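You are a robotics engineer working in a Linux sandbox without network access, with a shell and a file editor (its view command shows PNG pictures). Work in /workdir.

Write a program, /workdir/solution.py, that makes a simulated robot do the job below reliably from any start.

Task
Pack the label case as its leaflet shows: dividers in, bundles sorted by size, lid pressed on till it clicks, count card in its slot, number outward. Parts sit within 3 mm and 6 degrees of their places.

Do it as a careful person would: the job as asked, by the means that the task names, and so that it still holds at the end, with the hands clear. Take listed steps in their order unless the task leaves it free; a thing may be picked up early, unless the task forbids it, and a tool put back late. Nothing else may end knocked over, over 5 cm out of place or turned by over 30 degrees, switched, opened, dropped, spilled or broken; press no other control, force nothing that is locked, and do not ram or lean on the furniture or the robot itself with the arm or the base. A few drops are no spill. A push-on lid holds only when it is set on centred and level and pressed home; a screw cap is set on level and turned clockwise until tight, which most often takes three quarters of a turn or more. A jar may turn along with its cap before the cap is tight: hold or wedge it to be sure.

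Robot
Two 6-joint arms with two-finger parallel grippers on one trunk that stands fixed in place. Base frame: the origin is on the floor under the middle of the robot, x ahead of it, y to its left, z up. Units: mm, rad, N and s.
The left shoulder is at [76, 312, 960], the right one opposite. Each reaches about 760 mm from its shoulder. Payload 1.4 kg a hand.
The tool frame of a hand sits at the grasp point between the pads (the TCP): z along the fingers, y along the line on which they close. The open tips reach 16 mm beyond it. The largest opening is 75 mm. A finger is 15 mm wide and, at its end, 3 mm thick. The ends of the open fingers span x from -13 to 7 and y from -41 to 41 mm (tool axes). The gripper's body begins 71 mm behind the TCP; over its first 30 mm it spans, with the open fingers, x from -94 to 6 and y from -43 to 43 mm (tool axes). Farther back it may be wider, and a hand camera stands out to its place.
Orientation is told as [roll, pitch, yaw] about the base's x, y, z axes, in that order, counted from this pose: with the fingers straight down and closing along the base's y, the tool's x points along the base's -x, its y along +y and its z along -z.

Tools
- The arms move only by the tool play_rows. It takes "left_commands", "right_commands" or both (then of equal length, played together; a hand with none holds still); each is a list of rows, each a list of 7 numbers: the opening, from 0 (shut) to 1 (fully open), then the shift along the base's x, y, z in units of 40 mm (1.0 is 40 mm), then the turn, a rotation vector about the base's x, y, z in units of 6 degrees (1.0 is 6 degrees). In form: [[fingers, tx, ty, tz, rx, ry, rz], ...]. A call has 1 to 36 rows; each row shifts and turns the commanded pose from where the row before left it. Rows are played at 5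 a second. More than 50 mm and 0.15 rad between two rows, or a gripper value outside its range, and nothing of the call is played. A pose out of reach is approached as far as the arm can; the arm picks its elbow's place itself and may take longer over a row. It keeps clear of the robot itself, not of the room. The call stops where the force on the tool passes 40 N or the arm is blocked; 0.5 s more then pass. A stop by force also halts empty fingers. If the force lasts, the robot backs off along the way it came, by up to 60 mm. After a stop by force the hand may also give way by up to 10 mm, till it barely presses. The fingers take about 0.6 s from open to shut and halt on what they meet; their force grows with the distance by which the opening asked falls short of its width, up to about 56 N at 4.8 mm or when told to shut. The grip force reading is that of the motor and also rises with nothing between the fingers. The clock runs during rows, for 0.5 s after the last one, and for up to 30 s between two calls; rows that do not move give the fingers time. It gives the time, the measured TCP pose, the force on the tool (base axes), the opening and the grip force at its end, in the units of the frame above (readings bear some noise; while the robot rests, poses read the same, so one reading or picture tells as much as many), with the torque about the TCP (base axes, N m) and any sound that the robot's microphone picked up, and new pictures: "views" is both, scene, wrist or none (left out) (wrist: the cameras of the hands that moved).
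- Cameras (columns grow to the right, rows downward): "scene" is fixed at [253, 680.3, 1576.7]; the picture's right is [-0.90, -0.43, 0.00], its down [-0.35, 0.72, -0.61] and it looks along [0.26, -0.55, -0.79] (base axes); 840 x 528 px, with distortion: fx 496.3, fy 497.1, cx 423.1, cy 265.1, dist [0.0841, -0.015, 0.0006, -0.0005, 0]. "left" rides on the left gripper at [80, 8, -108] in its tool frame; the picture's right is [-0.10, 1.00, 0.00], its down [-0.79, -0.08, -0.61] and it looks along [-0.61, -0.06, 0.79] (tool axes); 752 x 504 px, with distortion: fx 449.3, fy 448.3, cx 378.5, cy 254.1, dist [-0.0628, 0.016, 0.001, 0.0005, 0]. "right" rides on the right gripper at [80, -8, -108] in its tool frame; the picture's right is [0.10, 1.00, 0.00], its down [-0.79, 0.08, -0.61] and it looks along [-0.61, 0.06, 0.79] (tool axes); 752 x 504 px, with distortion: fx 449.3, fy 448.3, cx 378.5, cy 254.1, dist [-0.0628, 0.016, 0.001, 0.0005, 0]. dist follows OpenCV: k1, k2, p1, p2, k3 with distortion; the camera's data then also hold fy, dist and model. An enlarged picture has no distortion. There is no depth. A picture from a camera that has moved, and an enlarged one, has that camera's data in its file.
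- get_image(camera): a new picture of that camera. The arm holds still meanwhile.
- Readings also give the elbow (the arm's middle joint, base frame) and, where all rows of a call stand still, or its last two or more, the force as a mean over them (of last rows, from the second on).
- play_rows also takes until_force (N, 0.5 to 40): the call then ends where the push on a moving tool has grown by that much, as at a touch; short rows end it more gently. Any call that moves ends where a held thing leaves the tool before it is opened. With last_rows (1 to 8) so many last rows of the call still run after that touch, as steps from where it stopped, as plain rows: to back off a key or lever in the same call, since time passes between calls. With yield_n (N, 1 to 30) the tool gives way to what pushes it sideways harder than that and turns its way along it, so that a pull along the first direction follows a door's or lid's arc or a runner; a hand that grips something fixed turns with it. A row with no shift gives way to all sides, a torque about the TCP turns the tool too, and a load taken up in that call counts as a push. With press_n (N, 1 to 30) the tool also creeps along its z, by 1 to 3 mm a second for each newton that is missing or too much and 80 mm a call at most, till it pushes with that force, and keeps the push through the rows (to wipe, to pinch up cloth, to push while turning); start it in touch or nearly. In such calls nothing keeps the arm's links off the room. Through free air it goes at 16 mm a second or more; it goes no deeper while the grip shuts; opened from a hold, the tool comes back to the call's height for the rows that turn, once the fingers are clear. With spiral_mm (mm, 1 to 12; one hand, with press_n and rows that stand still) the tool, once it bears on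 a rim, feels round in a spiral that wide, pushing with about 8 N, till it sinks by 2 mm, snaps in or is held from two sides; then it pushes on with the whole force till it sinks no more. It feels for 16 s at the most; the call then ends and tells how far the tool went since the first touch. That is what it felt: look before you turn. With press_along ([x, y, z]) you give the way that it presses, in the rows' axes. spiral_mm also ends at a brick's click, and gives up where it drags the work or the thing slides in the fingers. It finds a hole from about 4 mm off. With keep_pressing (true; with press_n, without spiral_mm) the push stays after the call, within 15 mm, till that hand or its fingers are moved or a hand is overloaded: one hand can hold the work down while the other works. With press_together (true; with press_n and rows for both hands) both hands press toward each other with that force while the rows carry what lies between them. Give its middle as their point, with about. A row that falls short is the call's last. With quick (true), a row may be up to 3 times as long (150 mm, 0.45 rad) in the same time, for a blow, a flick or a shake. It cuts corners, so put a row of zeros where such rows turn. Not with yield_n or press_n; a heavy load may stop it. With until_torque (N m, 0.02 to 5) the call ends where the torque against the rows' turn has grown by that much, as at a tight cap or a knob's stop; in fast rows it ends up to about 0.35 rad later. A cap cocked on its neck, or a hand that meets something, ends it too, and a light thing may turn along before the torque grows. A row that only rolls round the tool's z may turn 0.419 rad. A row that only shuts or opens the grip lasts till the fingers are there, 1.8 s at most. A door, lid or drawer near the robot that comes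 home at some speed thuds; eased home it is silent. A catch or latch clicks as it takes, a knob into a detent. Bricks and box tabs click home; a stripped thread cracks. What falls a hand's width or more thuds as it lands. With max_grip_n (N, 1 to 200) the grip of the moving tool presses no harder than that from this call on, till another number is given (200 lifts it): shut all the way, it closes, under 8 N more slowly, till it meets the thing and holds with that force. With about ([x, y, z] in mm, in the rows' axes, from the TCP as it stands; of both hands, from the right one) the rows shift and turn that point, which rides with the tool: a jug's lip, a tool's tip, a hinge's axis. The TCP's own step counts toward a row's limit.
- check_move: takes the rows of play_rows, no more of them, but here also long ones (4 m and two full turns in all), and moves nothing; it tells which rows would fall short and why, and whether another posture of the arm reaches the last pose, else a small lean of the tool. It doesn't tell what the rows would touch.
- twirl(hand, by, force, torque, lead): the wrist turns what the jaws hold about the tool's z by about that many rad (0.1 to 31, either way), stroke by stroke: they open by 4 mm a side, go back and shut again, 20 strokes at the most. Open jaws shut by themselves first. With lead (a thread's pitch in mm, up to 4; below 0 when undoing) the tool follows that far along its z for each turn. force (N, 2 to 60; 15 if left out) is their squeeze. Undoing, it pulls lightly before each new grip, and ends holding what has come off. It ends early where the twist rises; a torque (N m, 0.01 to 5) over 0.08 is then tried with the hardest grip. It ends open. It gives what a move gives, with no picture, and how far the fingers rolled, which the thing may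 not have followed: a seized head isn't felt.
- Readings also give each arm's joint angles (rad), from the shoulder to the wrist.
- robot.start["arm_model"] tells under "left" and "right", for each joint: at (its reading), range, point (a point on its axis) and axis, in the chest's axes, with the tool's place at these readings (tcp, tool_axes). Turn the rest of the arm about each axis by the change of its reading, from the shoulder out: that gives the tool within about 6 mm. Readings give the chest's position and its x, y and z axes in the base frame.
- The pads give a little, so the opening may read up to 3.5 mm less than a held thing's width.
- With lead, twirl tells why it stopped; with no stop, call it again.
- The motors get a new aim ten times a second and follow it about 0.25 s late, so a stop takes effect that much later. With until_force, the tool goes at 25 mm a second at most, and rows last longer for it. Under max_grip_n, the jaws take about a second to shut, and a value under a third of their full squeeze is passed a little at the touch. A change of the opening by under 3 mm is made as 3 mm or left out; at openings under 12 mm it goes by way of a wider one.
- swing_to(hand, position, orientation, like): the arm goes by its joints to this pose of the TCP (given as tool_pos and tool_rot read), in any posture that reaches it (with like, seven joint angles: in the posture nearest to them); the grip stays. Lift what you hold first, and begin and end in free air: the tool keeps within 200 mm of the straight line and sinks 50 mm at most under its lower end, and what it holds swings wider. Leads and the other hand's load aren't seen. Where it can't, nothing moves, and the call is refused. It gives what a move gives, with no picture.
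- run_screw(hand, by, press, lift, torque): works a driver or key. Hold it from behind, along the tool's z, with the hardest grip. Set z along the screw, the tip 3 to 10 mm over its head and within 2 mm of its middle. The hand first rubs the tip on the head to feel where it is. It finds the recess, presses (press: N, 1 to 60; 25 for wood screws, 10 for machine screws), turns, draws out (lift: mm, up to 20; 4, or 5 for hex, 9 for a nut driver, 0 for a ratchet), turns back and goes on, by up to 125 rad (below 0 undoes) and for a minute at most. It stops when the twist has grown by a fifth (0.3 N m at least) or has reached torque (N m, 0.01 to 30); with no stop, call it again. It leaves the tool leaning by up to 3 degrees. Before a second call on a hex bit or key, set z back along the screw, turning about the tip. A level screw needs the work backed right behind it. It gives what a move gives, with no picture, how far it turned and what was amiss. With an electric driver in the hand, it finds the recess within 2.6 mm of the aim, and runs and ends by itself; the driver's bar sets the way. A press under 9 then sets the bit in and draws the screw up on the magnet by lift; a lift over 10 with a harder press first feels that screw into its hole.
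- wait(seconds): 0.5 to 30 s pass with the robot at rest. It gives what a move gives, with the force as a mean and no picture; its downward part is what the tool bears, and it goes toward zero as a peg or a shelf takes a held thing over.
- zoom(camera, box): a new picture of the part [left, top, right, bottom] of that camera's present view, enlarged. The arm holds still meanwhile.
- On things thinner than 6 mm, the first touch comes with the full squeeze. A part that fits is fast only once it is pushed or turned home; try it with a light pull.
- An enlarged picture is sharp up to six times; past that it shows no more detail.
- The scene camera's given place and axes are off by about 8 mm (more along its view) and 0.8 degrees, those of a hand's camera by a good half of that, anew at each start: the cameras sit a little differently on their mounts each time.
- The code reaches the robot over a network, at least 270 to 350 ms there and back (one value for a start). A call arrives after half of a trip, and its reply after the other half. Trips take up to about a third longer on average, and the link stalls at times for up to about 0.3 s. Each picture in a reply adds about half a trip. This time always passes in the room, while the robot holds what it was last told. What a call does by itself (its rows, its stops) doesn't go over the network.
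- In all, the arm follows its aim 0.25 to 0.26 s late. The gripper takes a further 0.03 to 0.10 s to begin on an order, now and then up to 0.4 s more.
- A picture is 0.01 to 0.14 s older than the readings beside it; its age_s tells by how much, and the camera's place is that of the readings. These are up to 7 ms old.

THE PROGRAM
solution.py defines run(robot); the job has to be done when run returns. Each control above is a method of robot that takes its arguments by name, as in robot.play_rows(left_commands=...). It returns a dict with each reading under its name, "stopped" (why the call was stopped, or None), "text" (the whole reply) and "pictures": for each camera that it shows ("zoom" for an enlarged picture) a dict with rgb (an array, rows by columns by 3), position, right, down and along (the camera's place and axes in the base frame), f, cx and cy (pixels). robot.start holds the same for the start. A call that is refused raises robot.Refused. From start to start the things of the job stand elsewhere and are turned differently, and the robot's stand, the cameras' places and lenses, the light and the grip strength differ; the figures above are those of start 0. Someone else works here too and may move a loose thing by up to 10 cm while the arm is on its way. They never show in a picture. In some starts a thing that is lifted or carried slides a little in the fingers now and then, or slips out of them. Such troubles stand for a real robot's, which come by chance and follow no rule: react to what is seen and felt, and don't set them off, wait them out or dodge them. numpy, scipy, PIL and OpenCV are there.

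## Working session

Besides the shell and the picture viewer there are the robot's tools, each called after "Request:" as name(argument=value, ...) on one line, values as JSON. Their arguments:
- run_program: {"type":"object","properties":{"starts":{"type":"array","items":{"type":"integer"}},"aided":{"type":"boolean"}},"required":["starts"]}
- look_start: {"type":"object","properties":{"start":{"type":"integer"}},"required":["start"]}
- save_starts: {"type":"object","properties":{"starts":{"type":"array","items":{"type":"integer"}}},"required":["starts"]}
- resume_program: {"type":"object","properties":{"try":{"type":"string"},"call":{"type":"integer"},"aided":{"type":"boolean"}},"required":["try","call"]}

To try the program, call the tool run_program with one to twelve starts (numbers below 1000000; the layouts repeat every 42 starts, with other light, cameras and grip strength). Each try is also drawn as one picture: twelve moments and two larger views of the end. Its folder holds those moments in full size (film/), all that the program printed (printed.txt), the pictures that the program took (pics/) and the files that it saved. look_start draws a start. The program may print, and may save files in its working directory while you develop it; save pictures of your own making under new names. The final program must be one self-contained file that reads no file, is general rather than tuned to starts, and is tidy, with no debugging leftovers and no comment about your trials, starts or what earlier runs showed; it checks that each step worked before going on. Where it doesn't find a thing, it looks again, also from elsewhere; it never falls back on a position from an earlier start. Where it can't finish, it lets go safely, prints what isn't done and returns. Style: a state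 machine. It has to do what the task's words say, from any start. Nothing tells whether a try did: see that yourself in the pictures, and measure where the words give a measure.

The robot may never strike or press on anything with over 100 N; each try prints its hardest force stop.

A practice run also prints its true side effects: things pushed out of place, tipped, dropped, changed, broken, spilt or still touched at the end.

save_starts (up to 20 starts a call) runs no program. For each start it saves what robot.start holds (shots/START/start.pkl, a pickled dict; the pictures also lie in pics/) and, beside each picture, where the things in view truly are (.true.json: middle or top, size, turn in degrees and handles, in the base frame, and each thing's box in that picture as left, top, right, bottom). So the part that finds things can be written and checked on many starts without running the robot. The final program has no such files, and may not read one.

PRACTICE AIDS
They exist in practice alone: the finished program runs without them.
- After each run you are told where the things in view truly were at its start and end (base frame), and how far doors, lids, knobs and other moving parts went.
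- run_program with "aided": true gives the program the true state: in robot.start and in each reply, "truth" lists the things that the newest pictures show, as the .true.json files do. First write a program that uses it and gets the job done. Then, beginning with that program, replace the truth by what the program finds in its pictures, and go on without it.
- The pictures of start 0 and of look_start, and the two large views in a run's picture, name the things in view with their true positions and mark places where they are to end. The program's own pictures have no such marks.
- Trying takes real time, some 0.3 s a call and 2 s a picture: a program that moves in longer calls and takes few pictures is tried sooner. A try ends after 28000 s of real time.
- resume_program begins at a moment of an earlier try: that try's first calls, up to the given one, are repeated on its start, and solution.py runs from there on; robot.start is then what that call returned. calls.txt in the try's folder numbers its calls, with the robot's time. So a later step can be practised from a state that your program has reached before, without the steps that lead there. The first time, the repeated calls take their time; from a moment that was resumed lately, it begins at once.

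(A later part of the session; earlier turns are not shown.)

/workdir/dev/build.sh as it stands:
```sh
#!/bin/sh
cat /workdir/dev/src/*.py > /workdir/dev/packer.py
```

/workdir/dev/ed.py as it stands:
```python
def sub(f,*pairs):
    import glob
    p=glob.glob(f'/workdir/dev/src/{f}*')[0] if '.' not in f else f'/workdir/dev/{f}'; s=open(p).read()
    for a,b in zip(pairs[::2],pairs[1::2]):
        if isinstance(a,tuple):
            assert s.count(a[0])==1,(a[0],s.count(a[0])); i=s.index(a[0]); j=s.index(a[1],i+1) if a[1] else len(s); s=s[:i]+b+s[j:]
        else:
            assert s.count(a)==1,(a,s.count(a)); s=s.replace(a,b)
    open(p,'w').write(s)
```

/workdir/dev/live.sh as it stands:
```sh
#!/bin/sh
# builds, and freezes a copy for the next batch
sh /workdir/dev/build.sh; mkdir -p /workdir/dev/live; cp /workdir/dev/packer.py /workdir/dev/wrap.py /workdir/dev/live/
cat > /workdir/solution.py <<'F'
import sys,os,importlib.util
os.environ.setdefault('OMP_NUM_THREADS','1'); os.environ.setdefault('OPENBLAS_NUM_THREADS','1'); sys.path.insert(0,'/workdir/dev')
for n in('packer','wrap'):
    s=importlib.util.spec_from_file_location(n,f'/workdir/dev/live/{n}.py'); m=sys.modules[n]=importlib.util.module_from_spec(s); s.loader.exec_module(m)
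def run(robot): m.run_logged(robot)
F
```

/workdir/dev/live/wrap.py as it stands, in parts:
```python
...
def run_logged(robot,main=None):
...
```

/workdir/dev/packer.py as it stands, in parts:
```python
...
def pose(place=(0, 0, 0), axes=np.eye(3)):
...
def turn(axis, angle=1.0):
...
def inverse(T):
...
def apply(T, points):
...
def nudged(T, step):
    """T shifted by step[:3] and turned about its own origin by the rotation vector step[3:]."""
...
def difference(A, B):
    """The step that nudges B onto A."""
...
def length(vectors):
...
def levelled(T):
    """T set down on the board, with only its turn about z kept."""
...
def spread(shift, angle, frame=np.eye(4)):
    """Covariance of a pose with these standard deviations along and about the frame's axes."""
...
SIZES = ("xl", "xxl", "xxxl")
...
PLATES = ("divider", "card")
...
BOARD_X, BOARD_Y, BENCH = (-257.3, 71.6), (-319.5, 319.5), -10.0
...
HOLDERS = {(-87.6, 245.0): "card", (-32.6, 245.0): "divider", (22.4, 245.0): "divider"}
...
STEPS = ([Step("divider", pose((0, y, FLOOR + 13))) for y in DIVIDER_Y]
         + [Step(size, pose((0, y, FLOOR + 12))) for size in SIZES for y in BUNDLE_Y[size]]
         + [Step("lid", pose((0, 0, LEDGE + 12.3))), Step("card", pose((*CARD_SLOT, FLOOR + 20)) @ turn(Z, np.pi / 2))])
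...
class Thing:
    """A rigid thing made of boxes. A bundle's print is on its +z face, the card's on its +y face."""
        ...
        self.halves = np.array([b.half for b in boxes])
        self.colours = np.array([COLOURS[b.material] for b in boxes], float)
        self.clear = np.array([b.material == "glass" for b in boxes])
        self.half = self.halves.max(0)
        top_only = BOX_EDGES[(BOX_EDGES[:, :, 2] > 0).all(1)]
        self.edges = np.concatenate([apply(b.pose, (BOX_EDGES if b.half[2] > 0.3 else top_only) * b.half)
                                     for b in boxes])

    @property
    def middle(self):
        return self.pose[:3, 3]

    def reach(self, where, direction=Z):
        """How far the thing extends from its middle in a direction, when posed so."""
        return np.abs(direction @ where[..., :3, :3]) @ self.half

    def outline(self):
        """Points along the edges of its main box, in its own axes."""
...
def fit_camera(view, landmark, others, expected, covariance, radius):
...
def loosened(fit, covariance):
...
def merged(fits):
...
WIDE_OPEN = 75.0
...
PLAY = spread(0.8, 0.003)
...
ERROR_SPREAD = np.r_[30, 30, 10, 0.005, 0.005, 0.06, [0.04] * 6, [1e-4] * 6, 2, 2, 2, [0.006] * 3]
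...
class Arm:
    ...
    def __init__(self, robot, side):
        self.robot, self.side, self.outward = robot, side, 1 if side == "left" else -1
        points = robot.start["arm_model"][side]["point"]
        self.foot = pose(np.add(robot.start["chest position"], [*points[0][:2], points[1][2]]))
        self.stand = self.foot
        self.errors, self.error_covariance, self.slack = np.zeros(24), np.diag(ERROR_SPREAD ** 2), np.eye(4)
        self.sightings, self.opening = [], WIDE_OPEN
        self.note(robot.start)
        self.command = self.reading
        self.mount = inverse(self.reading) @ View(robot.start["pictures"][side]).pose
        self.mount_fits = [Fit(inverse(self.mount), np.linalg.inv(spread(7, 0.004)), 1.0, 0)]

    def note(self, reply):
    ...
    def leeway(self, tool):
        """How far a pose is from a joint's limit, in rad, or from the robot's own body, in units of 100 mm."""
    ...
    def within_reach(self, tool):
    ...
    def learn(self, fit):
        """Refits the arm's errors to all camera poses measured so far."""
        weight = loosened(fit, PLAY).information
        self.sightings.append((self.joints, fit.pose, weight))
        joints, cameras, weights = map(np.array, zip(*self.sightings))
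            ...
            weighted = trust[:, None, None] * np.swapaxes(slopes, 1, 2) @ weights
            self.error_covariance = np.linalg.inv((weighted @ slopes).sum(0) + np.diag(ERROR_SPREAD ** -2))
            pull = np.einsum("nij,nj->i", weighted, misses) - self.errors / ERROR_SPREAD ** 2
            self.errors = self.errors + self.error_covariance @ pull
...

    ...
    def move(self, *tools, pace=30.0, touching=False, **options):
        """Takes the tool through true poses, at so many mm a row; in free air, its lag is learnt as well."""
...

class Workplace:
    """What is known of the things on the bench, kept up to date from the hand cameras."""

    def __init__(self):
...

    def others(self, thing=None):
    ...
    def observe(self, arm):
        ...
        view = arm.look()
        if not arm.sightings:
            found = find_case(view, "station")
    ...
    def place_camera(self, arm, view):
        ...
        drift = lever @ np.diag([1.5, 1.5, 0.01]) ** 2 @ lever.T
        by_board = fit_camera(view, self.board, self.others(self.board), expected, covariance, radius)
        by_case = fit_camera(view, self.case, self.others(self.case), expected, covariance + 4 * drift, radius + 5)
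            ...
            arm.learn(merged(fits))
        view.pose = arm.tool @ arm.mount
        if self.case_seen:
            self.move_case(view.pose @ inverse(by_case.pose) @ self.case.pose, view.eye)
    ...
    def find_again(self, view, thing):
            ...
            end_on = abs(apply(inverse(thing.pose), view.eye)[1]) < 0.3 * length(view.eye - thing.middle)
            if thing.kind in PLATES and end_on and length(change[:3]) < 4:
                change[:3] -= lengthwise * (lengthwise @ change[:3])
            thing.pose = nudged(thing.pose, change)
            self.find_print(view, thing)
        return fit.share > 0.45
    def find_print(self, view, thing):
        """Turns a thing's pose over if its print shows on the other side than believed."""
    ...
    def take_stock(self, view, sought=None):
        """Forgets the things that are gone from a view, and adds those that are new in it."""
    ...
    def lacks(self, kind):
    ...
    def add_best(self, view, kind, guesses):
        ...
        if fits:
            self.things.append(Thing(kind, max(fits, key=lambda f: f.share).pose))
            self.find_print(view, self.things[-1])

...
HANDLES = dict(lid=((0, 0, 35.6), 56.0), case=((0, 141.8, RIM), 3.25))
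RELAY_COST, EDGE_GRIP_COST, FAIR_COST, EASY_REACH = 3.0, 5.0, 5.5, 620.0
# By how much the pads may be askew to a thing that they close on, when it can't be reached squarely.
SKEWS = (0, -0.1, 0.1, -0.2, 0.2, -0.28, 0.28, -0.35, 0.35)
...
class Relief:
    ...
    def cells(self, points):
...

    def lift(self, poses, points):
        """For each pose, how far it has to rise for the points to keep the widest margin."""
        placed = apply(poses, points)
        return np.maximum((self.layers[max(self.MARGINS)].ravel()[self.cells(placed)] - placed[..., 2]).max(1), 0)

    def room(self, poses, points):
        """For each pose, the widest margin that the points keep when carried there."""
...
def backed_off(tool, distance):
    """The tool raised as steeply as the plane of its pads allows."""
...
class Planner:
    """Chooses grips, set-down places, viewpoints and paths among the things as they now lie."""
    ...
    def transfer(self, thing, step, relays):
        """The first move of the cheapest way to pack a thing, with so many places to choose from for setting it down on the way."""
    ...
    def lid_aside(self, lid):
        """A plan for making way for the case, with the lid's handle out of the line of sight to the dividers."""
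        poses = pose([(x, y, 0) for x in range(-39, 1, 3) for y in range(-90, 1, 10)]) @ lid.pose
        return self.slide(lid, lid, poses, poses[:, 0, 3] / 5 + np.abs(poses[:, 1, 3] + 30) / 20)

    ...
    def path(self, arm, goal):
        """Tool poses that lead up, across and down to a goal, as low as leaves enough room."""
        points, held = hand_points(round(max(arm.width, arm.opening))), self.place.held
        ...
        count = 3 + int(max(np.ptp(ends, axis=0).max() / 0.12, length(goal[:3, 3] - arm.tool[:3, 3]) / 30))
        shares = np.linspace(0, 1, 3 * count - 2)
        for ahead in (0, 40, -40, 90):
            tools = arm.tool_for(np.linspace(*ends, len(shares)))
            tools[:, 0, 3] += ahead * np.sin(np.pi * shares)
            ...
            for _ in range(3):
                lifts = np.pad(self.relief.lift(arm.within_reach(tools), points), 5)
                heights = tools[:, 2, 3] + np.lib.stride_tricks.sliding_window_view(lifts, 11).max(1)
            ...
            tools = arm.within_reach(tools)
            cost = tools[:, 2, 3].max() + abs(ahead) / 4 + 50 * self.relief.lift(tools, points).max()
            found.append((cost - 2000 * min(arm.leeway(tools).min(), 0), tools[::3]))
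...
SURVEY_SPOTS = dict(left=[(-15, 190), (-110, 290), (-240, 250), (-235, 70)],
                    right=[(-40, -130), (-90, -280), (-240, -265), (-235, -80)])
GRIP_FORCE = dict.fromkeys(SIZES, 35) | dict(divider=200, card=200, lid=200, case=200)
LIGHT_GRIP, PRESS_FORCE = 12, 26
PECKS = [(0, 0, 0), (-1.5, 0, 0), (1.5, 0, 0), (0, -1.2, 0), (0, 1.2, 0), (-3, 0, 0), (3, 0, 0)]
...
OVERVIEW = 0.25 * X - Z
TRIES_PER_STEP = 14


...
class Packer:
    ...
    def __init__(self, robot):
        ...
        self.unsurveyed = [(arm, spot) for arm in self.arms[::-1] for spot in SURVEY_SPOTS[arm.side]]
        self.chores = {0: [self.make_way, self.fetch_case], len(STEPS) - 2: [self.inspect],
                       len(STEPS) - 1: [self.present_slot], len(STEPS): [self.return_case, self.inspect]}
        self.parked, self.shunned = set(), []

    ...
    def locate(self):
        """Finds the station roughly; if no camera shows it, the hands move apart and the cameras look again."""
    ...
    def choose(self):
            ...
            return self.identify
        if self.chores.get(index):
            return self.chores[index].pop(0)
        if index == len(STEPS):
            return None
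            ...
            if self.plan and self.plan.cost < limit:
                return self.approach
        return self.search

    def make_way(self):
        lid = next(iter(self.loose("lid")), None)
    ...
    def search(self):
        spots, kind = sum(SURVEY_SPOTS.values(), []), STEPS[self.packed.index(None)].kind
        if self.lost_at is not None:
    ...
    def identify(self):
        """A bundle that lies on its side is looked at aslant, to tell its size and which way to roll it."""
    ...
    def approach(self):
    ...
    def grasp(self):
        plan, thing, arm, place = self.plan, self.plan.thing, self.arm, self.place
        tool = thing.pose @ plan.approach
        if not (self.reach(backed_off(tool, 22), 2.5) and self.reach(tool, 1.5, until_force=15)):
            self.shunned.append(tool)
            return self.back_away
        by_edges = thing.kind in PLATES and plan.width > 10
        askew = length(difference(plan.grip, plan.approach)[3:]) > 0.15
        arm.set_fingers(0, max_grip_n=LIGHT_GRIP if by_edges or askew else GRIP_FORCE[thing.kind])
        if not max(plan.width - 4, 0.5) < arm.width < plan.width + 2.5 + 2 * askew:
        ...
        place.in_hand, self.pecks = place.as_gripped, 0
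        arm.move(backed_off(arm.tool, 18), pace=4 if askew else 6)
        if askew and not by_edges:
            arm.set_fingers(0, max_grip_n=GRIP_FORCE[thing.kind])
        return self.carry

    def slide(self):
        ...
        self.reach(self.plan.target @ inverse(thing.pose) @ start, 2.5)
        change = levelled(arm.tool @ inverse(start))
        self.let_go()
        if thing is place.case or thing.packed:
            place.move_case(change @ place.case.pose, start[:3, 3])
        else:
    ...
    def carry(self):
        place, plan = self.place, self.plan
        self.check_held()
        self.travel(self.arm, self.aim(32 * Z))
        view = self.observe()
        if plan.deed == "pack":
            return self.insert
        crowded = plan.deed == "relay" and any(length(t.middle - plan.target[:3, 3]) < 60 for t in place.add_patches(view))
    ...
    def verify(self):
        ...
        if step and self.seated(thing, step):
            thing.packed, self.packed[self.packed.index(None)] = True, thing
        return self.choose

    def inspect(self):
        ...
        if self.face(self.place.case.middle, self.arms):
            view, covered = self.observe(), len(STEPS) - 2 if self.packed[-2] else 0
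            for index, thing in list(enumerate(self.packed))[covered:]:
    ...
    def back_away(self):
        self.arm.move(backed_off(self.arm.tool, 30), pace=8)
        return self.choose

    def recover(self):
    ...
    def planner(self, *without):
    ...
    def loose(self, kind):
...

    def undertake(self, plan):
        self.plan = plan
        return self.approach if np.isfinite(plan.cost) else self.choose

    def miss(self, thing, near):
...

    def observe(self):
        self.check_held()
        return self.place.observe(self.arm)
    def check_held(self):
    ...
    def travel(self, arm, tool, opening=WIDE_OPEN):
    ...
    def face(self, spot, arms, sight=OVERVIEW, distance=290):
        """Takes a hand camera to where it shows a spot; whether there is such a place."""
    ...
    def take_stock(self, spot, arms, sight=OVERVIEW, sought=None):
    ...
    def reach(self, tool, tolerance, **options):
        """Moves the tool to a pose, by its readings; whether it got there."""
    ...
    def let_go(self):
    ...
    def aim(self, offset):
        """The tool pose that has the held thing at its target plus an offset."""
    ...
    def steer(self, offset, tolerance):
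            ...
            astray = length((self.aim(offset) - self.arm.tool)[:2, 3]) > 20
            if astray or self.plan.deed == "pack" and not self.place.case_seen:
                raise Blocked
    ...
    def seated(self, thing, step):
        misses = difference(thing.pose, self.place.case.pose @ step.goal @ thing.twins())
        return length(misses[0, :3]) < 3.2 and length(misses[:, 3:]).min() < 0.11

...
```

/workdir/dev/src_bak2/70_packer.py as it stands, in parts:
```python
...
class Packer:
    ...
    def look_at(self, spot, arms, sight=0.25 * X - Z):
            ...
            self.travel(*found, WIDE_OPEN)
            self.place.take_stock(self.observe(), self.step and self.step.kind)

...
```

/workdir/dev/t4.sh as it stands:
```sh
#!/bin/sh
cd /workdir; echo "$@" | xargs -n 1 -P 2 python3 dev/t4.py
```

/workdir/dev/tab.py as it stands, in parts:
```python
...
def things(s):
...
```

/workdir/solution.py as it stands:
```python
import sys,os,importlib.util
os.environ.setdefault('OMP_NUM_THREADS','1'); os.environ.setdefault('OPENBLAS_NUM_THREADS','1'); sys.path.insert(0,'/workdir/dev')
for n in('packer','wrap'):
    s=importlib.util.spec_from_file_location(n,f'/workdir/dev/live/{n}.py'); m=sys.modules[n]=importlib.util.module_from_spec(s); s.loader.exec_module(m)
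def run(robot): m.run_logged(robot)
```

```bash
cd /workdir/dev && python3 - <<'F'
from ed import sub
sub('40','''        self.sightings, self.opening = [], WIDE_OPEN
''','''        self.prior, self.sightings, self.located = (self.errors, np.diag(ERROR_SPREAD ** -2)), [], False
        self.opening = WIDE_OPEN
''',
'''        """Refits the arm's errors to all camera poses measured so far."""
        weight = loosened(fit, PLAY).information
''','''        """Refits the arm's errors to the camera poses measured so far."""
        weight, (assumed, stiffness), self.located = loosened(fit, PLAY).information, self.prior, True
''',
'+ np.diag(ERROR_SPREAD ** -2))\n            pull = np.einsum("nij,nj->i", weighted, misses) - self.errors / ERROR_SPREAD ** 2',
'+ stiffness)\n            pull = np.einsum("nij,nj->i", weighted, misses) - stiffness @ (self.errors - assumed)',
'''    @property
    def lag(self):''','''    def doubt_stand(self):
        """Keeps what has been learnt, except just where the arm stands: the board may have been dragged."""
        self.error_covariance[:6, :6] += spread((5, 5, 0), (0, 0, 0.012))
        self.prior, self.sightings = (self.errors, np.linalg.inv(self.error_covariance)), []

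    @property
    def lag(self):''')
sub('50','if not arm.sightings:','if not arm.located:',
('        by_board = fit_camera(view, self.board','        view.pose = arm.tool @ arm.mount\n        if self.case_seen'),
'''        for allowed, reach in ((covariance, radius), (covariance + spread(10, 0.04), 70)):
            by_board = fit_camera(view, self.board, self.others(self.board), expected, allowed, reach)
            by_case = fit_camera(view, self.case, self.others(self.case), expected, allowed + 4 * drift, reach + 5)
            self.case_seen = by_case.share > 0.5 and by_case.count > 25
            fits = [loosened(by_case, drift)] * self.case_seen + [by_board] * (by_board.share > 0.45 and by_board.count > 30)
            if fits:
                arm.learn(merged(fits))
                break
''',
'''            if thing.kind in PLATES and end_on and length(change[:3]) < 4:
                change[:3] -= lengthwise * (lengthwise @ change[:3])
            thing.pose = nudged(thing.pose, change)
''','''            if thing.kind in PLATES and end_on:
                change[:3] -= lengthwise * (lengthwise @ change[:3])
            thing.pose = confined(thing, nudged(thing.pose, change))
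''',
'''            self.things.append(Thing(kind, max(fits, key=lambda f: f.share).pose))
            self.find_print(view, self.things[-1])''','''            thing = Thing(kind, None)
            thing.pose = confined(thing, max(fits, key=lambda f: f.share).pose)
            self.things.append(thing)
            self.find_print(view, thing)''',
'''class Workplace:''','''def confined(thing, where):
    """The pose itself, or if it has a plate standing in a holder, the very pose that the holder allows."""
    stands = pose([(*middle, thing.half[2]) for middle in HOLDERS])[:, None] @ turn(Z, [np.pi / 2, -np.pi / 2])
    for stand in stands.reshape(-1, 4, 4):
        miss = difference(where, stand)
        if thing.kind in PLATES and length(miss[:3]) < 4 and length(miss[3:]) < 0.07:
            return stand
    return where


class Workplace:''')
sub('60','''    def lift(self, poses, points):
        """For each pose, how far it has to rise for the points to keep the widest margin."""
        placed = apply(poses, points)
        return np.maximum((self.layers[max(self.MARGINS)].ravel()[self.cells(placed)] - placed[..., 2]).max(1), 0)
''','''    def lift(self, poses, points, floor):
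        """For each pose, how far it has to rise for the points to keep the widest margin, and above a floor."""
        placed = apply(poses, points)
        heights = np.maximum(self.layers[max(self.MARGINS)].ravel()[self.cells(placed)], floor)
        return np.maximum((heights - placed[..., 2]).max(1), 0)
''',
'''        shares = np.linspace(0, 1, 3 * count - 2)
''','''        shares = np.linspace(0, 1, 3 * count - 2)
        floor = CRUISE_HEIGHT if length((goal - arm.tool)[:2, 3]) > 25 else BENCH
''','self.relief.lift(arm.within_reach(tools), points)','self.relief.lift(arm.within_reach(tools), points, floor)',
'50 * self.relief.lift(tools, points).max()','50 * self.relief.lift(tools, points, BENCH).max()',
'''        """Tool poses that lead up, across and down to a goal, as low as leaves enough room."""''',
'''        """Tool poses that lead up, across and down to a goal, high enough to clear even things that have been moved."""''',
'RELAY_COST, EDGE_GRIP_COST, FAIR_COST, EASY_REACH = 3.0, 5.0, 5.5, 620.0\n','RELAY_COST, EDGE_GRIP_COST, FAIR_COST = 3.0, 5.0, 5.5\nEASY_REACH, CRUISE_HEIGHT = 620.0, 62.0\n',
'''        poses = pose([(x, y, 0) for x in range(-39, 1, 3) for y in range(-90, 1, 10)]) @ lid.pose
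''','''        spots = list(itertools.product(range(-166, -120, 3), range(-90, 91, 10), [lid.middle[2]]))
        poses = pose(spots) @ turn(Z, np.pi * (lid.pose[0, 0] < 0))
''')
sub('70',('        self.chores = {0:','        self.parked, self.shunned'),'        self.index, self.chores = None, []\n',
'''        if self.chores.get(index):
            return self.chores[index].pop(0)
''','''        if index != self.index:
            self.index = index
            self.chores = self.slides() * (not 0 < index <= LID_STEP) + [self.inspect] * (index in (LID_STEP, len(STEPS)))
        if self.chores:
            return self.chores.pop(0)
''',
'''                return self.approach
        return self.search
''','''                return self.approach
        self.chores = self.slides()
        return self.search
''',
'''    def undertake(self, plan):
        self.plan = plan
        return self.approach if np.isfinite(plan.cost) else self.choose
''','''    def slides(self):
        """The chores that get the case to where the step needs it, each a few times over in case it is interrupted."""
        chores = ([self.make_way, self.fetch_case], [self.present_slot], [self.return_case])[max(self.index - LID_STEP, 0)]
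        return [chore for chore in chores for _ in range(3)]

    def undertake(self, plan):
        self.plan, change = plan, difference(plan.target, plan.thing.pose)
        worthwhile = length(change[:3]) > 12 or length(change[3:]) > 0.1
        return self.approach if worthwhile and np.isfinite(plan.cost) else self.choose
''',
'''        change = levelled(arm.tool @ inverse(start))
        self.let_go()
''','''        change = levelled(arm.tool @ inverse(start))
        self.let_go()
        self.doubt_board()
''',
('        tool = thing.pose @ plan.approach\n','        if not (self.reach(backed'),'''        by_edges, skew = thing.kind in PLATES and plan.width > 10, length(difference(plan.grip, plan.approach)[3:])
        askew, wedged = skew > 0.15, skew > 0.25 and thing.kind in PLATES
        tool = backed_off(thing.pose @ plan.approach, 3 * wedged)
''',
'''        by_edges = thing.kind in PLATES and plan.width > 10
        askew = length(difference(plan.grip, plan.approach)[3:]) > 0.15
''','',
'''        arm.move(backed_off(arm.tool, 18), pace=4 if askew else 6)
''','''        arm.move(backed_off(arm.tool, 18), pace=4 if askew else 6)
        if wedged:
            arm.move(pose(20 * Z) @ arm.tool, pace=4)
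            self.doubt_board()
''',
'LIGHT_GRIP, PRESS_FORCE = 12, 26','LIGHT_GRIP, PRESS_FORCE = 9, 26',
'''        self.check_held()
        self.travel(self.arm, self.aim(32 * Z))
''','''        self.check_held()
        if plan.deed != "put back" and self.arm.leeway(self.aim(15 * Z)) < 0.02:
            return self.put_back
        self.travel(self.arm, self.aim(32 * Z))
''',
'''            if astray or self.plan.deed == "pack" and not self.place.case_seen:''','''            if astray or self.arm.leeway(self.aim(offset)) < 0.02 or self.plan.deed == "pack" and not self.place.case_seen:''',
'''            thing.packed, self.packed[self.packed.index(None)] = True, thing
''','''            thing.packed, self.packed[self.index] = True, thing
            thing.pose = thing.pose if thing.kind in SIZES else self.place.case.pose @ step.goal
''',
'''        self.arm.move(backed_off(self.arm.tool, 30), pace=8)
        return self.choose
''','''        spot = self.arm.tool[:2, 3]
        self.arm.move(backed_off(self.arm.tool, 30), pace=8)
        self.unsurveyed.append((self.arm, spot))
        return self.choose
''',
'''    def observe(self):
''','''    def doubt_board(self):
        for arm in self.arms:
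            arm.doubt_stand()

    def observe(self):
''',
'''        return length(misses[0, :3]) < 3.2 and length(misses[:, 3:]).min() < 0.11''',
'''        play = (4.8, 4.8, 3.2) if thing.kind in PLATES else 3.2
        return length(misses[0, :3] / play) < 1 and length(misses[:, 3:]).min() < 0.11''',
'STEPS[self.packed.index(None)].kind','self.step and self.step.kind',
'TRIES_PER_STEP = 14\n','TRIES_PER_STEP, LID_STEP = 14, len(STEPS) - 2\n','len(STEPS) - 2 if self.packed[-2] else 0','LID_STEP if self.packed[LID_STEP] else 0')
F
sh build.sh; grep -n "def search" -A12 packer.py; grep -n "def leeway" -A8 packer.py
```

```text
1343:    def search(self):
1344-        spots, kind = sum(SURVEY_SPOTS.values(), []), self.step and self.step.kind
1345-        if self.lost_at is not None:
1346-            kind, spot = self.lost_at
1347-            spots = [spot] + sorted(spots, key=lambda other: length(other - spot))
1348-        self.lost_at, slant = None, 0.4 * Y * (sum(self.tries) % 3 - 1)
1349-        for spot in spots:
1350-            self.take_stock(spot, self.arms, OVERVIEW + slant, kind)
1351-            if not self.place.lacks(kind):
1352-                break
1353-        return self.choose
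1354-
1355-    def identify(self):
655:    def leeway(self, tool):
656-        """How far a pose is from a joint's limit, in rad, or from the robot's own body, in units of 100 mm."""
657-        joints = self.joints_for(tool)
658-        bulk, balls = (apply(tool_at(joints), points) for points in (HAND_BULK, HAND_BALLS[:, :3]))
659-        from_foot = np.maximum(bulk[..., 0] - 75, np.abs(bulk[..., 1]) - 55)
660-        from_slab = length(np.maximum(balls[..., ::2] - SLAB_EDGE, 0)) - HAND_BALLS[:, 3]
661-        return np.concatenate([joints - JOINT_LOW, JOINT_HIGH - joints, from_foot / 100, from_slab / 100], -1).min(-1)
662-
663-    def within_reach(self, tool):
```

```bash
cd /workdir/dev && python3 - <<'F'
from ed import sub
sub('40','''    def camera_slopes(self, joints):''','''    def falls_short(self, tool):
        return length((self.within_reach(tool) - tool)[:3, 3]) > 1.5

    def camera_slopes(self, joints):''')
sub('70','self.arm.leeway(self.aim(15 * Z)) < 0.02','self.arm.falls_short(self.aim(15 * Z))',
'self.arm.leeway(self.aim(offset)) < 0.02 or self.plan','self.arm.falls_short(self.aim(15 * Z)) or self.plan',
('    def search(self):','    def identify(self):'),'''    def search(self):
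        """Looks where a thing was lost, or at those that can't be got at, and then farther off while any is missing."""
        kind, spots = self.lost or (self.step.kind, [t.middle[:2] for t in self.loose(self.step.kind)] + [self.step.goal[:2, 3]])
        self.lost, sight = None, OVERVIEW + 0.4 * Y * (sum(self.tries) % 3 - 1)
        for spot in spots:
            self.take_stock(spot, self.arms, sight, kind)
        for spot in sorted(sum(SURVEY_SPOTS.values(), []), key=lambda other: length(other - spots[0])):
            if self.place.lacks(kind):
                self.take_stock(spot, self.arms, sight, kind)
        return self.choose

''','self.plan = self.lost_at = ','self.plan = self.lost = ','self.lost_at = thing.kind, near[:2]','self.lost = thing.kind, [near[:2]]')
F
cd ..; sh dev/live.sh; sh dev/t4.sh 0 2 5 12 32 9 | cut -c1-220
```

```text
0 535,0: [lid L18 -157,-30,0] [case L30 -45,30,0] d=L30s6t4 d=L21s16 x2=L21 x2=L51 x3=L24 x3=L36 x3=R39s6 x4=R33 x4=R36 x4=R27 x4=R36s6 l=L30 [turn L30 -120,60,0] c=L18 [home L45 0,0,0] 6s
2 535,-100: [lid R6 -142,-30,0] [case L45 -48,60,0] d=L27s6R39 d=L27s16 x2=L27 x2=R48 x3=L33 x3=R33 x3=R10R30 x4=R24 x4=R21 x4=R18 x4=R30s6 l=R30 [turn R30 -90,30,-20] c=L27t4 [home R33 0,0,0] 13s
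5 585,100: [lid L15 -163,-30,0] [case L36 -57,20,0] d=L30s16 d=L39eL24s16 x2=L24 x2=L45 x3=L27 x3=L27 x3=R33L48 x4=L33 x4=L36 x4=L39 x4=R42 l=L30 [turn L30 -90,60,-10] c=L0s6 [home L45 0,0,0] 13s
32 535,-100: [lid R6 -163,-20,0] [case L39 -69,60,0] d=L24s6R33 d=L24s16 x2=L21 x2=R45 x3=L27 x3=R27 x3=R24 x4=R21 x4=R18 x4=R15 x4=R12 l=R24 [turn R24 -90,30,-20] c=L27t4 [home R33 0,-0,0] 7s
9 435,50: d=L18 d=L9 x2=L6 x2=L18 x3=L9 x3=L24 x3=R30 x4=L24 x4=R18 x4=R15 x4=R15s11 l=L18 c=L24 3s
12 585,50: [lid L18 -166,-30,0] [case L36 -72,30,0] d=L30s16 d=L39eL24s16 x2=L21 x2=L36 x3=L24 x3=L20L26t14L27 x3=R33R54 x4=L33 x4=L39 x4=R36 x4=R33 l=L30 [turn L30 -90,60,-10] c=L15s6 [home L51 0,0,0] 34s
```

```bash
cd /workdir && cat >> solution.py <<'F'
from packer import *
def main(P):
    rng=np.random.default_rng(int(abs(P.robot.start['left_tool_pos'][0])*10))
    P.locate(); arm=P.arms[0]
    for spot in ((-15,190),(-110,290),(-130,30)): P.take_stock(spot,[arm])
    for k in (0,1,12):
        P.step=STEPS[k]; P.index=k
        plans=[Planner(P.place,[arm],[t]).transfer(t,P.step,0) for t in P.loose(P.step.kind) if t.middle[1]>240]
        P.plan=min(plans,key=lambda p:p.cost)
        if not np.isfinite(P.plan.cost): continue
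        P.approach(); P.grasp()
        path=P.planner().path(arm,P.aim(32*Z)); n=rng.integers(2,len(path)-1)
        play=arm.play
        def dropping(steps,**o):
            rows=np.c_[np.zeros(len(steps)),steps/np.repeat([40,np.radians(6)],3)]; rows[-2:,0]=.15
            arm.note(P.robot.play_rows(left_commands=rows.tolist())); arm.command=arm.reading
        arm.play=dropping; arm.move(*path[:n+1],pace=32); arm.play=play
        t=P.place.held; P.place.held=None; P.place.things.remove(t); spot=arm.tool[:3,3]*(1,1,0); print('DROP',t.kind,arm.tool[:3,3])
        for sight in (OVERVIEW,OVERVIEW+.4*Y): 
            if P.face(spot,[arm],sight): P.observe()
def run(robot): m.run_logged(robot,main); print(os.getcwd())
F
```

```text
(no output)
```

Request:
run_program(starts=[4,7,10,13,16,22,23,26], aided=true)

```text
start 4: the program ran to its end; ended at 92 s after 40 calls; force stops 0; side effects: none; picture: runs/022_start4/film.png
truly, at the start (base frame, mm): divider middle [550.0, 295.0, 753.0], turned 0.0 degrees; divider middle [495.0, 295.0, 753.0], turned 0.0 degrees; xxl label bundle middle [325.0, 348.0, 752.0], turned 28.0 degrees; xxxl label bundle middle [376.0, 244.0, 752.0], turned -70.0 degrees; xl label bundle middle [274.0, 140.0, 752.0], turned -168.0 degrees; xxxl label bundle middle [314.0, 70.0, 752.0], turned 173.0 degrees; xxxl label bundle middle [314.0, -63.0, 752.0], turned 155.0 degrees; xxl label bundle middle [283.0, -151.0, 752.0], turned -131.0 degrees; xl label bundle middle [351.0, -194.0, 752.0], turned -178.0 degrees; xxxl label bundle middle [405.0, -185.0, 752.0], turned -85.0 degrees; xxl label bundle middle [465.0, -180.0, 752.0], turned -90.0 degrees; count card middle [440.0, 295.0, 760.0], turned -90.0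 degrees; case lid middle [400.0, 50.0, 764.0], turned -90.0 degrees; l label bundle middle [308.0, 15.0, 752.0], turned -94.0 degrees; green work board middle [435.0, 50.0, 740.0], turned -90.0 degrees; spare label bundle middle [335.0, -328.0, 742.0], turned -84.0 degrees
truly, at the end (base frame, mm): divider middle [525.0, 159.0, 748.0], turned -33.0 degrees; divider middle [534.0, 136.0, 745.0], turned 149.0 degrees; xxl label bundle middle [325.0, 348.0, 752.0], turned 28.0 degrees; xxxl label bundle middle [376.0, 244.0, 752.0], turned -70.0 degrees; xl label bundle middle [274.0, 140.0, 752.0], turned -168.0 degrees; xxxl label bundle middle [314.0, 70.0, 752.0], turned 173.0 degrees; xxxl label bundle middle [314.0, -63.0, 752.0], turned 155.0 degrees; xxl label bundle middle [283.0, -151.0, 752.0], turned -131.0 degrees; xl label bundle middle [351.0, -194.0, 752.0], turned -177.0 degrees; xxxl label bundle middle [405.0, -185.0, 752.0], turned -85.0 degrees; xxl label bundle middle [465.0, -180.0, 752.0], turned -90.0 degrees; count card middle [508.0, 20.0, 764.0], turned -91.0 degrees; case lid middle [400.0, 50.0, 764.0], turned -90.0 degrees; l label bundle middle [308.0, 15.0, 752.0], turned -94.0 degrees; green work board middle [435.0, 50.0, 740.0], turned -90.0 degrees; label case middle [513.0, 50.0, 748.0], turned -90.0 degrees
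  L11 #40 tool [-125.28 -106.47  140.97] lag 0.7 case [-0.36 -0.09] -0.06 b0.75/135 c0.81/764 [0, 0, 0, 0, 0, 0, 0, 0, 0, 0, 0, 0, 0]
/workdir/runs/022_start4

start 7: the program ran to its end; ended at 68 s after 32 calls; force stops 0; side effects: none; picture: runs/022_start7/film.png
truly, at the start (base frame, mm): divider middle [550.0, 195.0, 753.0], turned 0.0 degrees; divider middle [495.0, 195.0, 753.0], turned 0.0 degrees; xxl label bundle middle [349.0, 203.0, 752.0], turned -112.0 degrees; xxxl label bundle middle [273.0, 114.0, 752.0], turned 161.0 degrees; xl label bundle middle [244.0, 19.0, 744.0], turned 27.0 degrees; xxxl label bundle middle [327.0, -6.0, 752.0], turned -67.0 degrees; xxxl label bundle middle [256.0, -130.0, 748.0], turned 94.0 degrees; xxl label bundle middle [313.0, -253.0, 752.0], turned -111.0 degrees; xl label bundle middle [293.0, -319.0, 752.0], turned 99.0 degrees; xxxl label bundle middle [405.0, -285.0, 752.0], turned -85.0 degrees; xxl label bundle middle [503.0, -278.0, 752.0], turned 80.0 degrees; count card middle [440.0, 195.0, 760.0], turned -90.0 degrees; case lid middle [400.0, -50.0, 764.0], turned -90.0 degrees; l label bundle middle [308.0, -85.0, 752.0], turned -94.0 degrees; green work board middle [435.0, -50.0, 740.0], turned -90.0 degrees; label case middle [513.0, -50.0, 748.0], turned -90.0 degrees
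truly, at the end (base frame, mm): divider middle [525.0, 61.0, 745.0], turned -22.0 degrees; divider middle [521.0, 175.0, 741.0], turned 7.0 degrees; xxl label bundle middle [349.0, 203.0, 752.0], turned -112.0 degrees; xxxl label bundle middle [273.0, 114.0, 752.0], turned 161.0 degrees; xl label bundle middle [244.0, 19.0, 744.0], turned 27.0 degrees; xxxl label bundle middle [327.0, -6.0, 752.0], turned -67.0 degrees; xxxl label bundle middle [256.0, -130.0, 748.0], turned 94.0 degrees; xxl label bundle middle [313.0, -253.0, 752.0], turned -111.0 degrees; xl label bundle middle [293.0, -319.0, 752.0], turned 99.0 degrees; xxxl label bundle middle [405.0, -285.0, 752.0], turned -85.0 degrees; xxl label bundle middle [503.0, -278.0, 752.0], turned 80.0 degrees; count card middle [440.0, 195.0, 760.0], turned -90.0 degrees; case lid middle [400.0, -50.0, 764.0], turned -90.0 degrees; green work board middle [435.0, -50.0, 740.0], turned -90.0 degrees; label case middle [513.0, -50.0, 748.0], turned -90.0 degrees; l label bundle middle [308.0, -85.0, 752.0], turned -94.0 degrees
  L8 #32 tool [-81.74  69.02 150.86] lag -0.5 case [-0.61  0.12] 0.01 b0.51/489 c0.91/750 [0, 0, 0, 0, 0, 0, 0, 0, 0, 0, 0, 0, 0]
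/workdir/runs/022_start7

start 10: the program ran to its end; ended at 66 s after 29 calls; force stops 0; side effects: none; picture: runs/022_start10/film.png
truly, at the start (base frame, mm): divider middle [550.0, 195.0, 753.0], turned 0.0 degrees; divider middle [495.0, 195.0, 753.0], turned 0.0 degrees; xxl label bundle middle [293.0, 218.0, 752.0], turned 129.0 degrees; xxxl label bundle middle [360.0, 139.0, 752.0], turned -124.0 degrees; xl label bundle middle [259.0, 33.0, 749.0], turned -84.0 degrees; xxxl label bundle middle [302.0, -15.0, 752.0], turned -95.0 degrees; xxxl label bundle middle [322.0, -142.0, 752.0], turned -158.0 degrees; xxl label bundle middle [297.0, -263.0, 752.0], turned -106.0 degrees; xl label bundle middle [306.0, -320.0, 752.0], turned -8.0 degrees; xxxl label bundle middle [405.0, -285.0, 752.0], turned -85.0 degrees; xxl label bundle middle [494.0, -316.0, 752.0], turned 78.0 degrees; count card middle [440.0, 195.0, 760.0], turned -90.0 degrees; case lid middle [400.0, -50.0, 764.0], turned -90.0 degrees; l label bundle middle [308.0, -85.0, 752.0], turned -94.0 degrees; green work board middle [435.0, -50.0, 740.0], turned -90.0 degrees; label case middle [513.0, -50.0, 748.0], turned -90.0 degrees
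truly, at the end (base frame, mm): divider middle [566.0, 193.0, 748.0], turned -180.0 degrees; divider middle [516.0, 194.0, 741.0], turned 179.0 degrees; xxl label bundle middle [293.0, 218.0, 752.0], turned 129.0 degrees; xxxl label bundle middle [360.0, 139.0, 752.0], turned -124.0 degrees; xl label bundle middle [259.0, 33.0, 749.0], turned -84.0 degrees; xxxl label bundle middle [302.0, -15.0, 752.0], turned -95.0 degrees; xxxl label bundle middle [322.0, -142.0, 752.0], turned -158.0 degrees; xxl label bundle middle [297.0, -263.0, 752.0], turned -106.0 degrees; xl label bundle middle [306.0, -320.0, 752.0], turned -8.0 degrees; xxxl label bundle middle [405.0, -285.0, 752.0], turned -85.0 degrees; count card middle [440.0, 195.0, 760.0], turned -90.0 degrees; case lid middle [400.0, -50.0, 764.0], turned -90.0 degrees; small square tray middle [370.0, -540.0, 741.0], turned -90.0 degrees; spare label bundle middle [335.0, -428.0, 742.0], turned -84.0 degrees; thread reel middle [415.0, -430.0, 757.0], turned 90.0 degrees; label case middle [513.0, -50.0, 748.0], turned -90.0 degrees
  L8 #29 tool [-37.3  208.42 150.92] lag 0.4 case [-0.56 -0.36] -0.01 b0.59/494 c0.83/323 [0, 0, 0, 0, 0, 0, 0, 0, 0, 0, 0, 0, 0]
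/workdir/runs/022_start10

start 13: the program ran to its end; ended at 92 s after 40 calls; force stops 0; side effects: none; picture: runs/022_start13/film.png
truly, at the start (base frame, mm): divider middle [550.0, 245.0, 753.0], turned 0.0 degrees; divider middle [495.0, 245.0, 753.0], turned 0.0 degrees; xxl label bundle middle [381.0, 211.0, 752.0], turned 22.0 degrees; xxxl label bundle middle [278.0, 163.0, 752.0], turned -33.0 degrees; xl label bundle middle [258.0, 89.0, 749.0], turned 82.0 degrees; xxxl label bundle middle [302.0, 35.0, 752.0], turned -95.0 degrees; xxxl label bundle middle [302.0, -105.0, 752.0], turned -83.0 degrees; xxl label bundle middle [279.0, -192.0, 752.0], turned -23.0 degrees; xl label bundle middle [328.0, -301.0, 752.0], turned 158.0 degrees; xxxl label bundle middle [420.0, -229.0, 752.0], turned 103.0 degrees; xxl label bundle middle [459.0, -294.0, 752.0], turned 20.0 degrees; count card middle [440.0, 245.0, 760.0], turned -90.0 degrees; case lid middle [400.0, 0.0, 764.0], turned -90.0 degrees; l label bundle middle [308.0, -35.0, 752.0], turned -94.0 degrees; green work board middle [435.0, 0.0, 740.0], turned -90.0 degrees; label case middle [513.0, 0.0, 748.0], turned -90.0 degrees
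truly, at the end (base frame, mm): divider middle [550.0, 244.0, 753.0], turned 0.0 degrees; divider middle [495.0, 245.0, 753.0], turned 0.0 degrees; xxl label bundle middle [381.0, 211.0, 752.0], turned 22.0 degrees; xxxl label bundle middle [278.0, 163.0, 752.0], turned -33.0 degrees; xl label bundle middle [258.0, 89.0, 749.0], turned 82.0 degrees; xxxl label bundle middle [302.0, 35.0, 752.0], turned -95.0 degrees; xxxl label bundle middle [302.0, -105.0, 752.0], turned -83.0 degrees; xxl label bundle middle [279.0, -192.0, 752.0], turned -23.0 degrees; xl label bundle middle [328.0, -301.0, 752.0], turned 158.0 degrees; xxxl label bundle middle [420.0, -229.0, 752.0], turned 103.0 degrees; xxl label bundle middle [459.0, -294.0, 752.0], turned 20.0 degrees; count card middle [520.0, 6.0, 752.0], turned -83.0 degrees; case lid middle [400.0, 0.0, 764.0], turned -90.0 degrees; green work board middle [435.0, 0.0, 740.0], turned -90.0 degrees; l label bundle middle [308.0, -35.0, 752.0], turned -94.0 degrees; label case middle [513.0, 0.0, 748.0], turned -90.0 degrees
  L11 #40 tool [-115.36  -52.    143.87] lag -0.6 case [-0.28 -0.38] -0.00 b1.00/80 c0.87/833 [0, 0, 0, 0, 0, 0, 0, 0, 0, 0, 0, 0, 0]
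/workdir/runs/022_start13

start 16: the program ran to its end; ended at 64 s after 29 calls; force stops 0; side effects: none; picture: runs/022_start16/film.png
truly, at the start (base frame, mm): divider middle [550.0, 145.0, 753.0], turned 0.0 degrees; divider middle [495.0, 145.0, 753.0], turned 0.0 degrees; xxl label bundle middle [341.0, 166.0, 752.0], turned -53.0 degrees; xxxl label bundle middle [309.0, 89.0, 752.0], turned 106.0 degrees; xl label bundle middle [295.0, 27.0, 752.0], turned -7.0 degrees; xxxl label bundle middle [302.0, -65.0, 752.0], turned -95.0 degrees; xxxl label bundle middle [321.0, -238.0, 752.0], turned -60.0 degrees; xxl label bundle middle [295.0, -308.0, 752.0], turned -57.0 degrees; xl label bundle middle [304.0, -377.0, 752.0], turned 150.0 degrees; xxxl label bundle middle [405.0, -335.0, 752.0], turned -85.0 degrees; xxl label bundle middle [463.0, -381.0, 752.0], turned 157.0 degrees; count card middle [440.0, 145.0, 760.0], turned -90.0 degrees; case lid middle [400.0, -100.0, 764.0], turned -90.0 degrees; l label bundle middle [308.0, -135.0, 752.0], turned -94.0 degrees; green work board middle [435.0, -100.0, 740.0], turned -90.0 degrees; label case middle [513.0, -100.0, 748.0], turned -90.0 degrees
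truly, at the end (base frame, mm): divider middle [641.0, -33.0, 731.0], turned -19.0 degrees; divider middle [464.0, 78.0, 753.0], turned 62.0 degrees; xxxl label bundle middle [309.0, 89.0, 752.0], turned 106.0 degrees; xl label bundle middle [295.0, 27.0, 752.0], turned -7.0 degrees; xxxl label bundle middle [302.0, -65.0, 752.0], turned -95.0 degrees; xxxl label bundle middle [321.0, -238.0, 752.0], turned -60.0 degrees; xxl label bundle middle [295.0, -308.0, 752.0], turned -57.0 degrees; xl label bundle middle [304.0, -377.0, 752.0], turned 150.0 degrees; xxxl label bundle middle [405.0, -335.0, 752.0], turned -85.0 degrees; xxl label bundle middle [463.0, -381.0, 752.0], turned 157.0 degrees; count card middle [440.0, 145.0, 760.0], turned -90.0 degrees; case lid middle [400.0, -100.0, 764.0], turned -90.0 degrees; green work board middle [435.0, -100.0, 740.0], turned -90.0 degrees; label case middle [513.0, -100.0, 748.0], turned -90.0 degrees; spare label bundle middle [335.0, -478.0, 742.0], turned -84.0 degrees; thread reel middle [415.0, -480.0, 757.0], turned 90.0 degrees
  L8 #29 tool [-75.66 115.42 135.66] lag -1.0 case [-0.76  0.02] -0.01 b0.58/468 c0.91/587 [0, 0, 0, 0, 0, 0, 0, 0, 0, 0, 0, 0, 0]
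/workdir/runs/022_start16

start 22: the program ran to its end; ended at 89 s after 42 calls; force stops 0; side effects: none; picture: runs/022_start22/film.png
truly, at the start (base frame, mm): divider middle [500.0, 295.0, 753.0], turned 0.0 degrees; divider middle [445.0, 295.0, 753.0], turned 0.0 degrees; xxl label bundle middle [305.0, 358.0, 752.0], turned 37.0 degrees; xxxl label bundle middle [252.0, 225.0, 752.0], turned -83.0 degrees; xl label bundle middle [236.0, 167.0, 752.0], turned 119.0 degrees; xxxl label bundle middle [233.0, 85.0, 752.0], turned -153.0 degrees; xxxl label bundle middle [286.0, -52.0, 752.0], turned 176.0 degrees; xxl label bundle middle [227.0, -132.0, 752.0], turned 125.0 degrees; xl label bundle middle [283.0, -243.0, 752.0], turned -38.0 degrees; xxxl label bundle middle [355.0, -162.0, 752.0], turned 123.0 degrees; xxl label bundle middle [446.0, -224.0, 752.0], turned 52.0 degrees; count card middle [390.0, 295.0, 760.0], turned -90.0 degrees; case lid middle [350.0, 50.0, 764.0], turned -90.0 degrees; l label bundle middle [258.0, 15.0, 752.0], turned -94.0 degrees; green work board middle [385.0, 50.0, 740.0], turned -90.0 degrees; label case middle [463.0, 50.0, 748.0], turned -90.0 degrees
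truly, at the end (base frame, mm): divider middle [508.0, 223.0, 741.0], turned 137.0 degrees; divider middle [476.0, 269.0, 741.0], turned 170.0 degrees; xxl label bundle middle [305.0, 358.0, 752.0], turned 37.0 degrees; xxxl label bundle middle [252.0, 225.0, 752.0], turned -83.0 degrees; xl label bundle middle [236.0, 167.0, 752.0], turned 119.0 degrees; xxxl label bundle middle [233.0, 85.0, 752.0], turned -153.0 degrees; xxxl label bundle middle [286.0, -52.0, 752.0], turned 176.0 degrees; xxl label bundle middle [227.0, -132.0, 752.0], turned 124.0 degrees; xl label bundle middle [283.0, -243.0, 752.0], turned -38.0 degrees; xxxl label bundle middle [355.0, -162.0, 752.0], turned 123.0 degrees; xxl label bundle middle [446.0, -224.0, 752.0], turned 52.0 degrees; count card middle [369.0, 295.0, 748.0], turned -90.0 degrees; case lid middle [350.0, 50.0, 764.0], turned -90.0 degrees; small square tray middle [320.0, -440.0, 741.0], turned -90.0 degrees; green work board middle [385.0, 50.0, 740.0], turned -90.0 degrees; label case middle [463.0, 50.0, 748.0], turned -90.0 degrees
  L11 #42 tool [-87.   198.66 160.14] lag 0.4 case [-0.52 -0.06] 0.04 b0.53/613 c0.89/378 [0, 0, 0, 0, 0, 0, 0, 0, 0, 0, 0, 0, 0]
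/workdir/runs/022_start22

start 23: the program ran to its end; ended at 96 s after 43 calls; force stops 0; side effects: none; picture: runs/022_start23/film.png
truly, at the start (base frame, mm): divider middle [550.0, 295.0, 753.0], turned 0.0 degrees; divider middle [495.0, 295.0, 753.0], turned 0.0 degrees; xxl label bundle middle [353.0, 283.0, 752.0], turned 39.0 degrees; xxxl label bundle middle [281.0, 221.0, 752.0], turned 176.0 degrees; xl label bundle middle [308.0, 155.0, 752.0], turned -85.0 degrees; xxxl label bundle middle [317.0, 89.0, 752.0], turned -173.0 degrees; xxxl label bundle middle [332.0, -41.0, 752.0], turned -144.0 degrees; xxl label bundle middle [278.0, -108.0, 752.0], turned 101.0 degrees; xl label bundle middle [261.0, -283.0, 748.0], turned -57.0 degrees; xxxl label bundle middle [459.0, -211.0, 752.0], turned 106.0 degrees; xxl label bundle middle [474.0, -142.0, 752.0], turned 29.0 degrees; count card middle [440.0, 295.0, 760.0], turned -90.0 degrees; case lid middle [400.0, 50.0, 764.0], turned -90.0 degrees; l label bundle middle [308.0, 15.0, 752.0], turned -94.0 degrees; green work board middle [435.0, 50.0, 740.0], turned -90.0 degrees; label case middle [513.0, 50.0, 748.0], turned -90.0 degrees
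truly, at the end (base frame, mm): divider middle [567.0, 199.0, 752.0], turned -175.0 degrees; divider middle [536.0, 63.0, 745.0], turned -170.0 degrees; xxl label bundle middle [353.0, 283.0, 752.0], turned 39.0 degrees; xxxl label bundle middle [281.0, 221.0, 752.0], turned 176.0 degrees; xl label bundle middle [308.0, 155.0, 752.0], turned -85.0 degrees; xxxl label bundle middle [317.0, 89.0, 752.0], turned -173.0 degrees; xxxl label bundle middle [332.0, -41.0, 752.0], turned -144.0 degrees; xxl label bundle middle [278.0, -108.0, 752.0], turned 101.0 degrees; xl label bundle middle [261.0, -283.0, 748.0], turned -57.0 degrees; xxxl label bundle middle [459.0, -211.0, 752.0], turned 106.0 degrees; xxl label bundle middle [474.0, -142.0, 752.0], turned 29.0 degrees; count card middle [513.0, 77.0, 764.0], turned -90.0 degrees; case lid middle [400.0, 50.0, 764.0], turned -90.0 degrees; green work board middle [435.0, 50.0, 740.0], turned -90.0 degrees; label case middle [513.0, 50.0, 748.0], turned -90.0 degrees; l label bundle middle [308.0, 15.0, 752.0], turned -94.0 degrees
  L11 #43 tool [-94.97 -46.24 141.47] lag -0.4 case [-0.56  0.05] 0.01 b0.58/224 c0.88/858 [0, 0, 0, 0, 0, 0, 0, 0, 0, 0, 0, 0, 0]
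/workdir/runs/022_start23

start 26: the program ran to its end; ended at 89 s after 42 calls; force stops 0; side effects: none; picture: runs/022_start26/film.png
truly, at the start (base frame, mm): divider middle [550.0, 245.0, 753.0], turned 0.0 degrees; divider middle [495.0, 245.0, 753.0], turned 0.0 degrees; xxl label bundle middle [349.0, 240.0, 752.0], turned 107.0 degrees; xxxl label bundle middle [302.0, 175.0, 752.0], turned -83.0 degrees; xl label bundle middle [308.0, 105.0, 752.0], turned -85.0 degrees; xxxl label bundle middle [302.0, 35.0, 752.0], turned -95.0 degrees; xxxl label bundle middle [278.0, -115.0, 752.0], turned 58.0 degrees; xxl label bundle middle [308.0, -175.0, 752.0], turned -99.0 degrees; xl label bundle middle [358.0, -317.0, 752.0], turned 120.0 degrees; xxxl label bundle middle [458.0, -199.0, 752.0], turned 35.0 degrees; xxl label bundle middle [502.0, -270.0, 752.0], turned -124.0 degrees; count card middle [440.0, 245.0, 760.0], turned -90.0 degrees; case lid middle [400.0, 0.0, 764.0], turned -90.0 degrees; l label bundle middle [308.0, -35.0, 752.0], turned -94.0 degrees; green work board middle [435.0, 0.0, 740.0], turned -90.0 degrees; label case middle [513.0, 0.0, 748.0], turned -90.0 degrees
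truly, at the end (base frame, mm): divider middle [528.0, 180.0, 741.0], turned 81.0 degrees; divider middle [521.0, 55.0, 745.0], turned 177.0 degrees; xxl label bundle middle [349.0, 240.0, 752.0], turned 107.0 degrees; xxxl label bundle middle [302.0, 175.0, 752.0], turned -83.0 degrees; xl label bundle middle [308.0, 105.0, 752.0], turned -85.0 degrees; xxxl label bundle middle [302.0, 35.0, 752.0], turned -95.0 degrees; xxxl label bundle middle [278.0, -115.0, 752.0], turned 58.0 degrees; xxl label bundle middle [308.0, -175.0, 752.0], turned -99.0 degrees; xl label bundle middle [358.0, -317.0, 752.0], turned 120.0 degrees; xxxl label bundle middle [458.0, -199.0, 752.0], turned 35.0 degrees; xxl label bundle middle [502.0, -270.0, 752.0], turned -124.0 degrees; count card middle [488.0, 91.0, 753.0], turned -90.0 degrees; case lid middle [400.0, 0.0, 764.0], turned -90.0 degrees; green work board middle [435.0, 0.0, 740.0], turned -90.0 degrees; label case middle [513.0, 0.0, 748.0], turned -90.0 degrees; small square tray middle [370.0, -490.0, 741.0], turned -90.0 degrees
  L11 #42 tool [-87.42  21.55 142.72] lag -0.7 case [-0.56  0.21] 0.04 b0.55/359 c0.83/900 [0, 0, 0, 0, 0, 0, 0, 0, 0, 0, 0, 0, 0]
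/workdir/runs/022_start26
```

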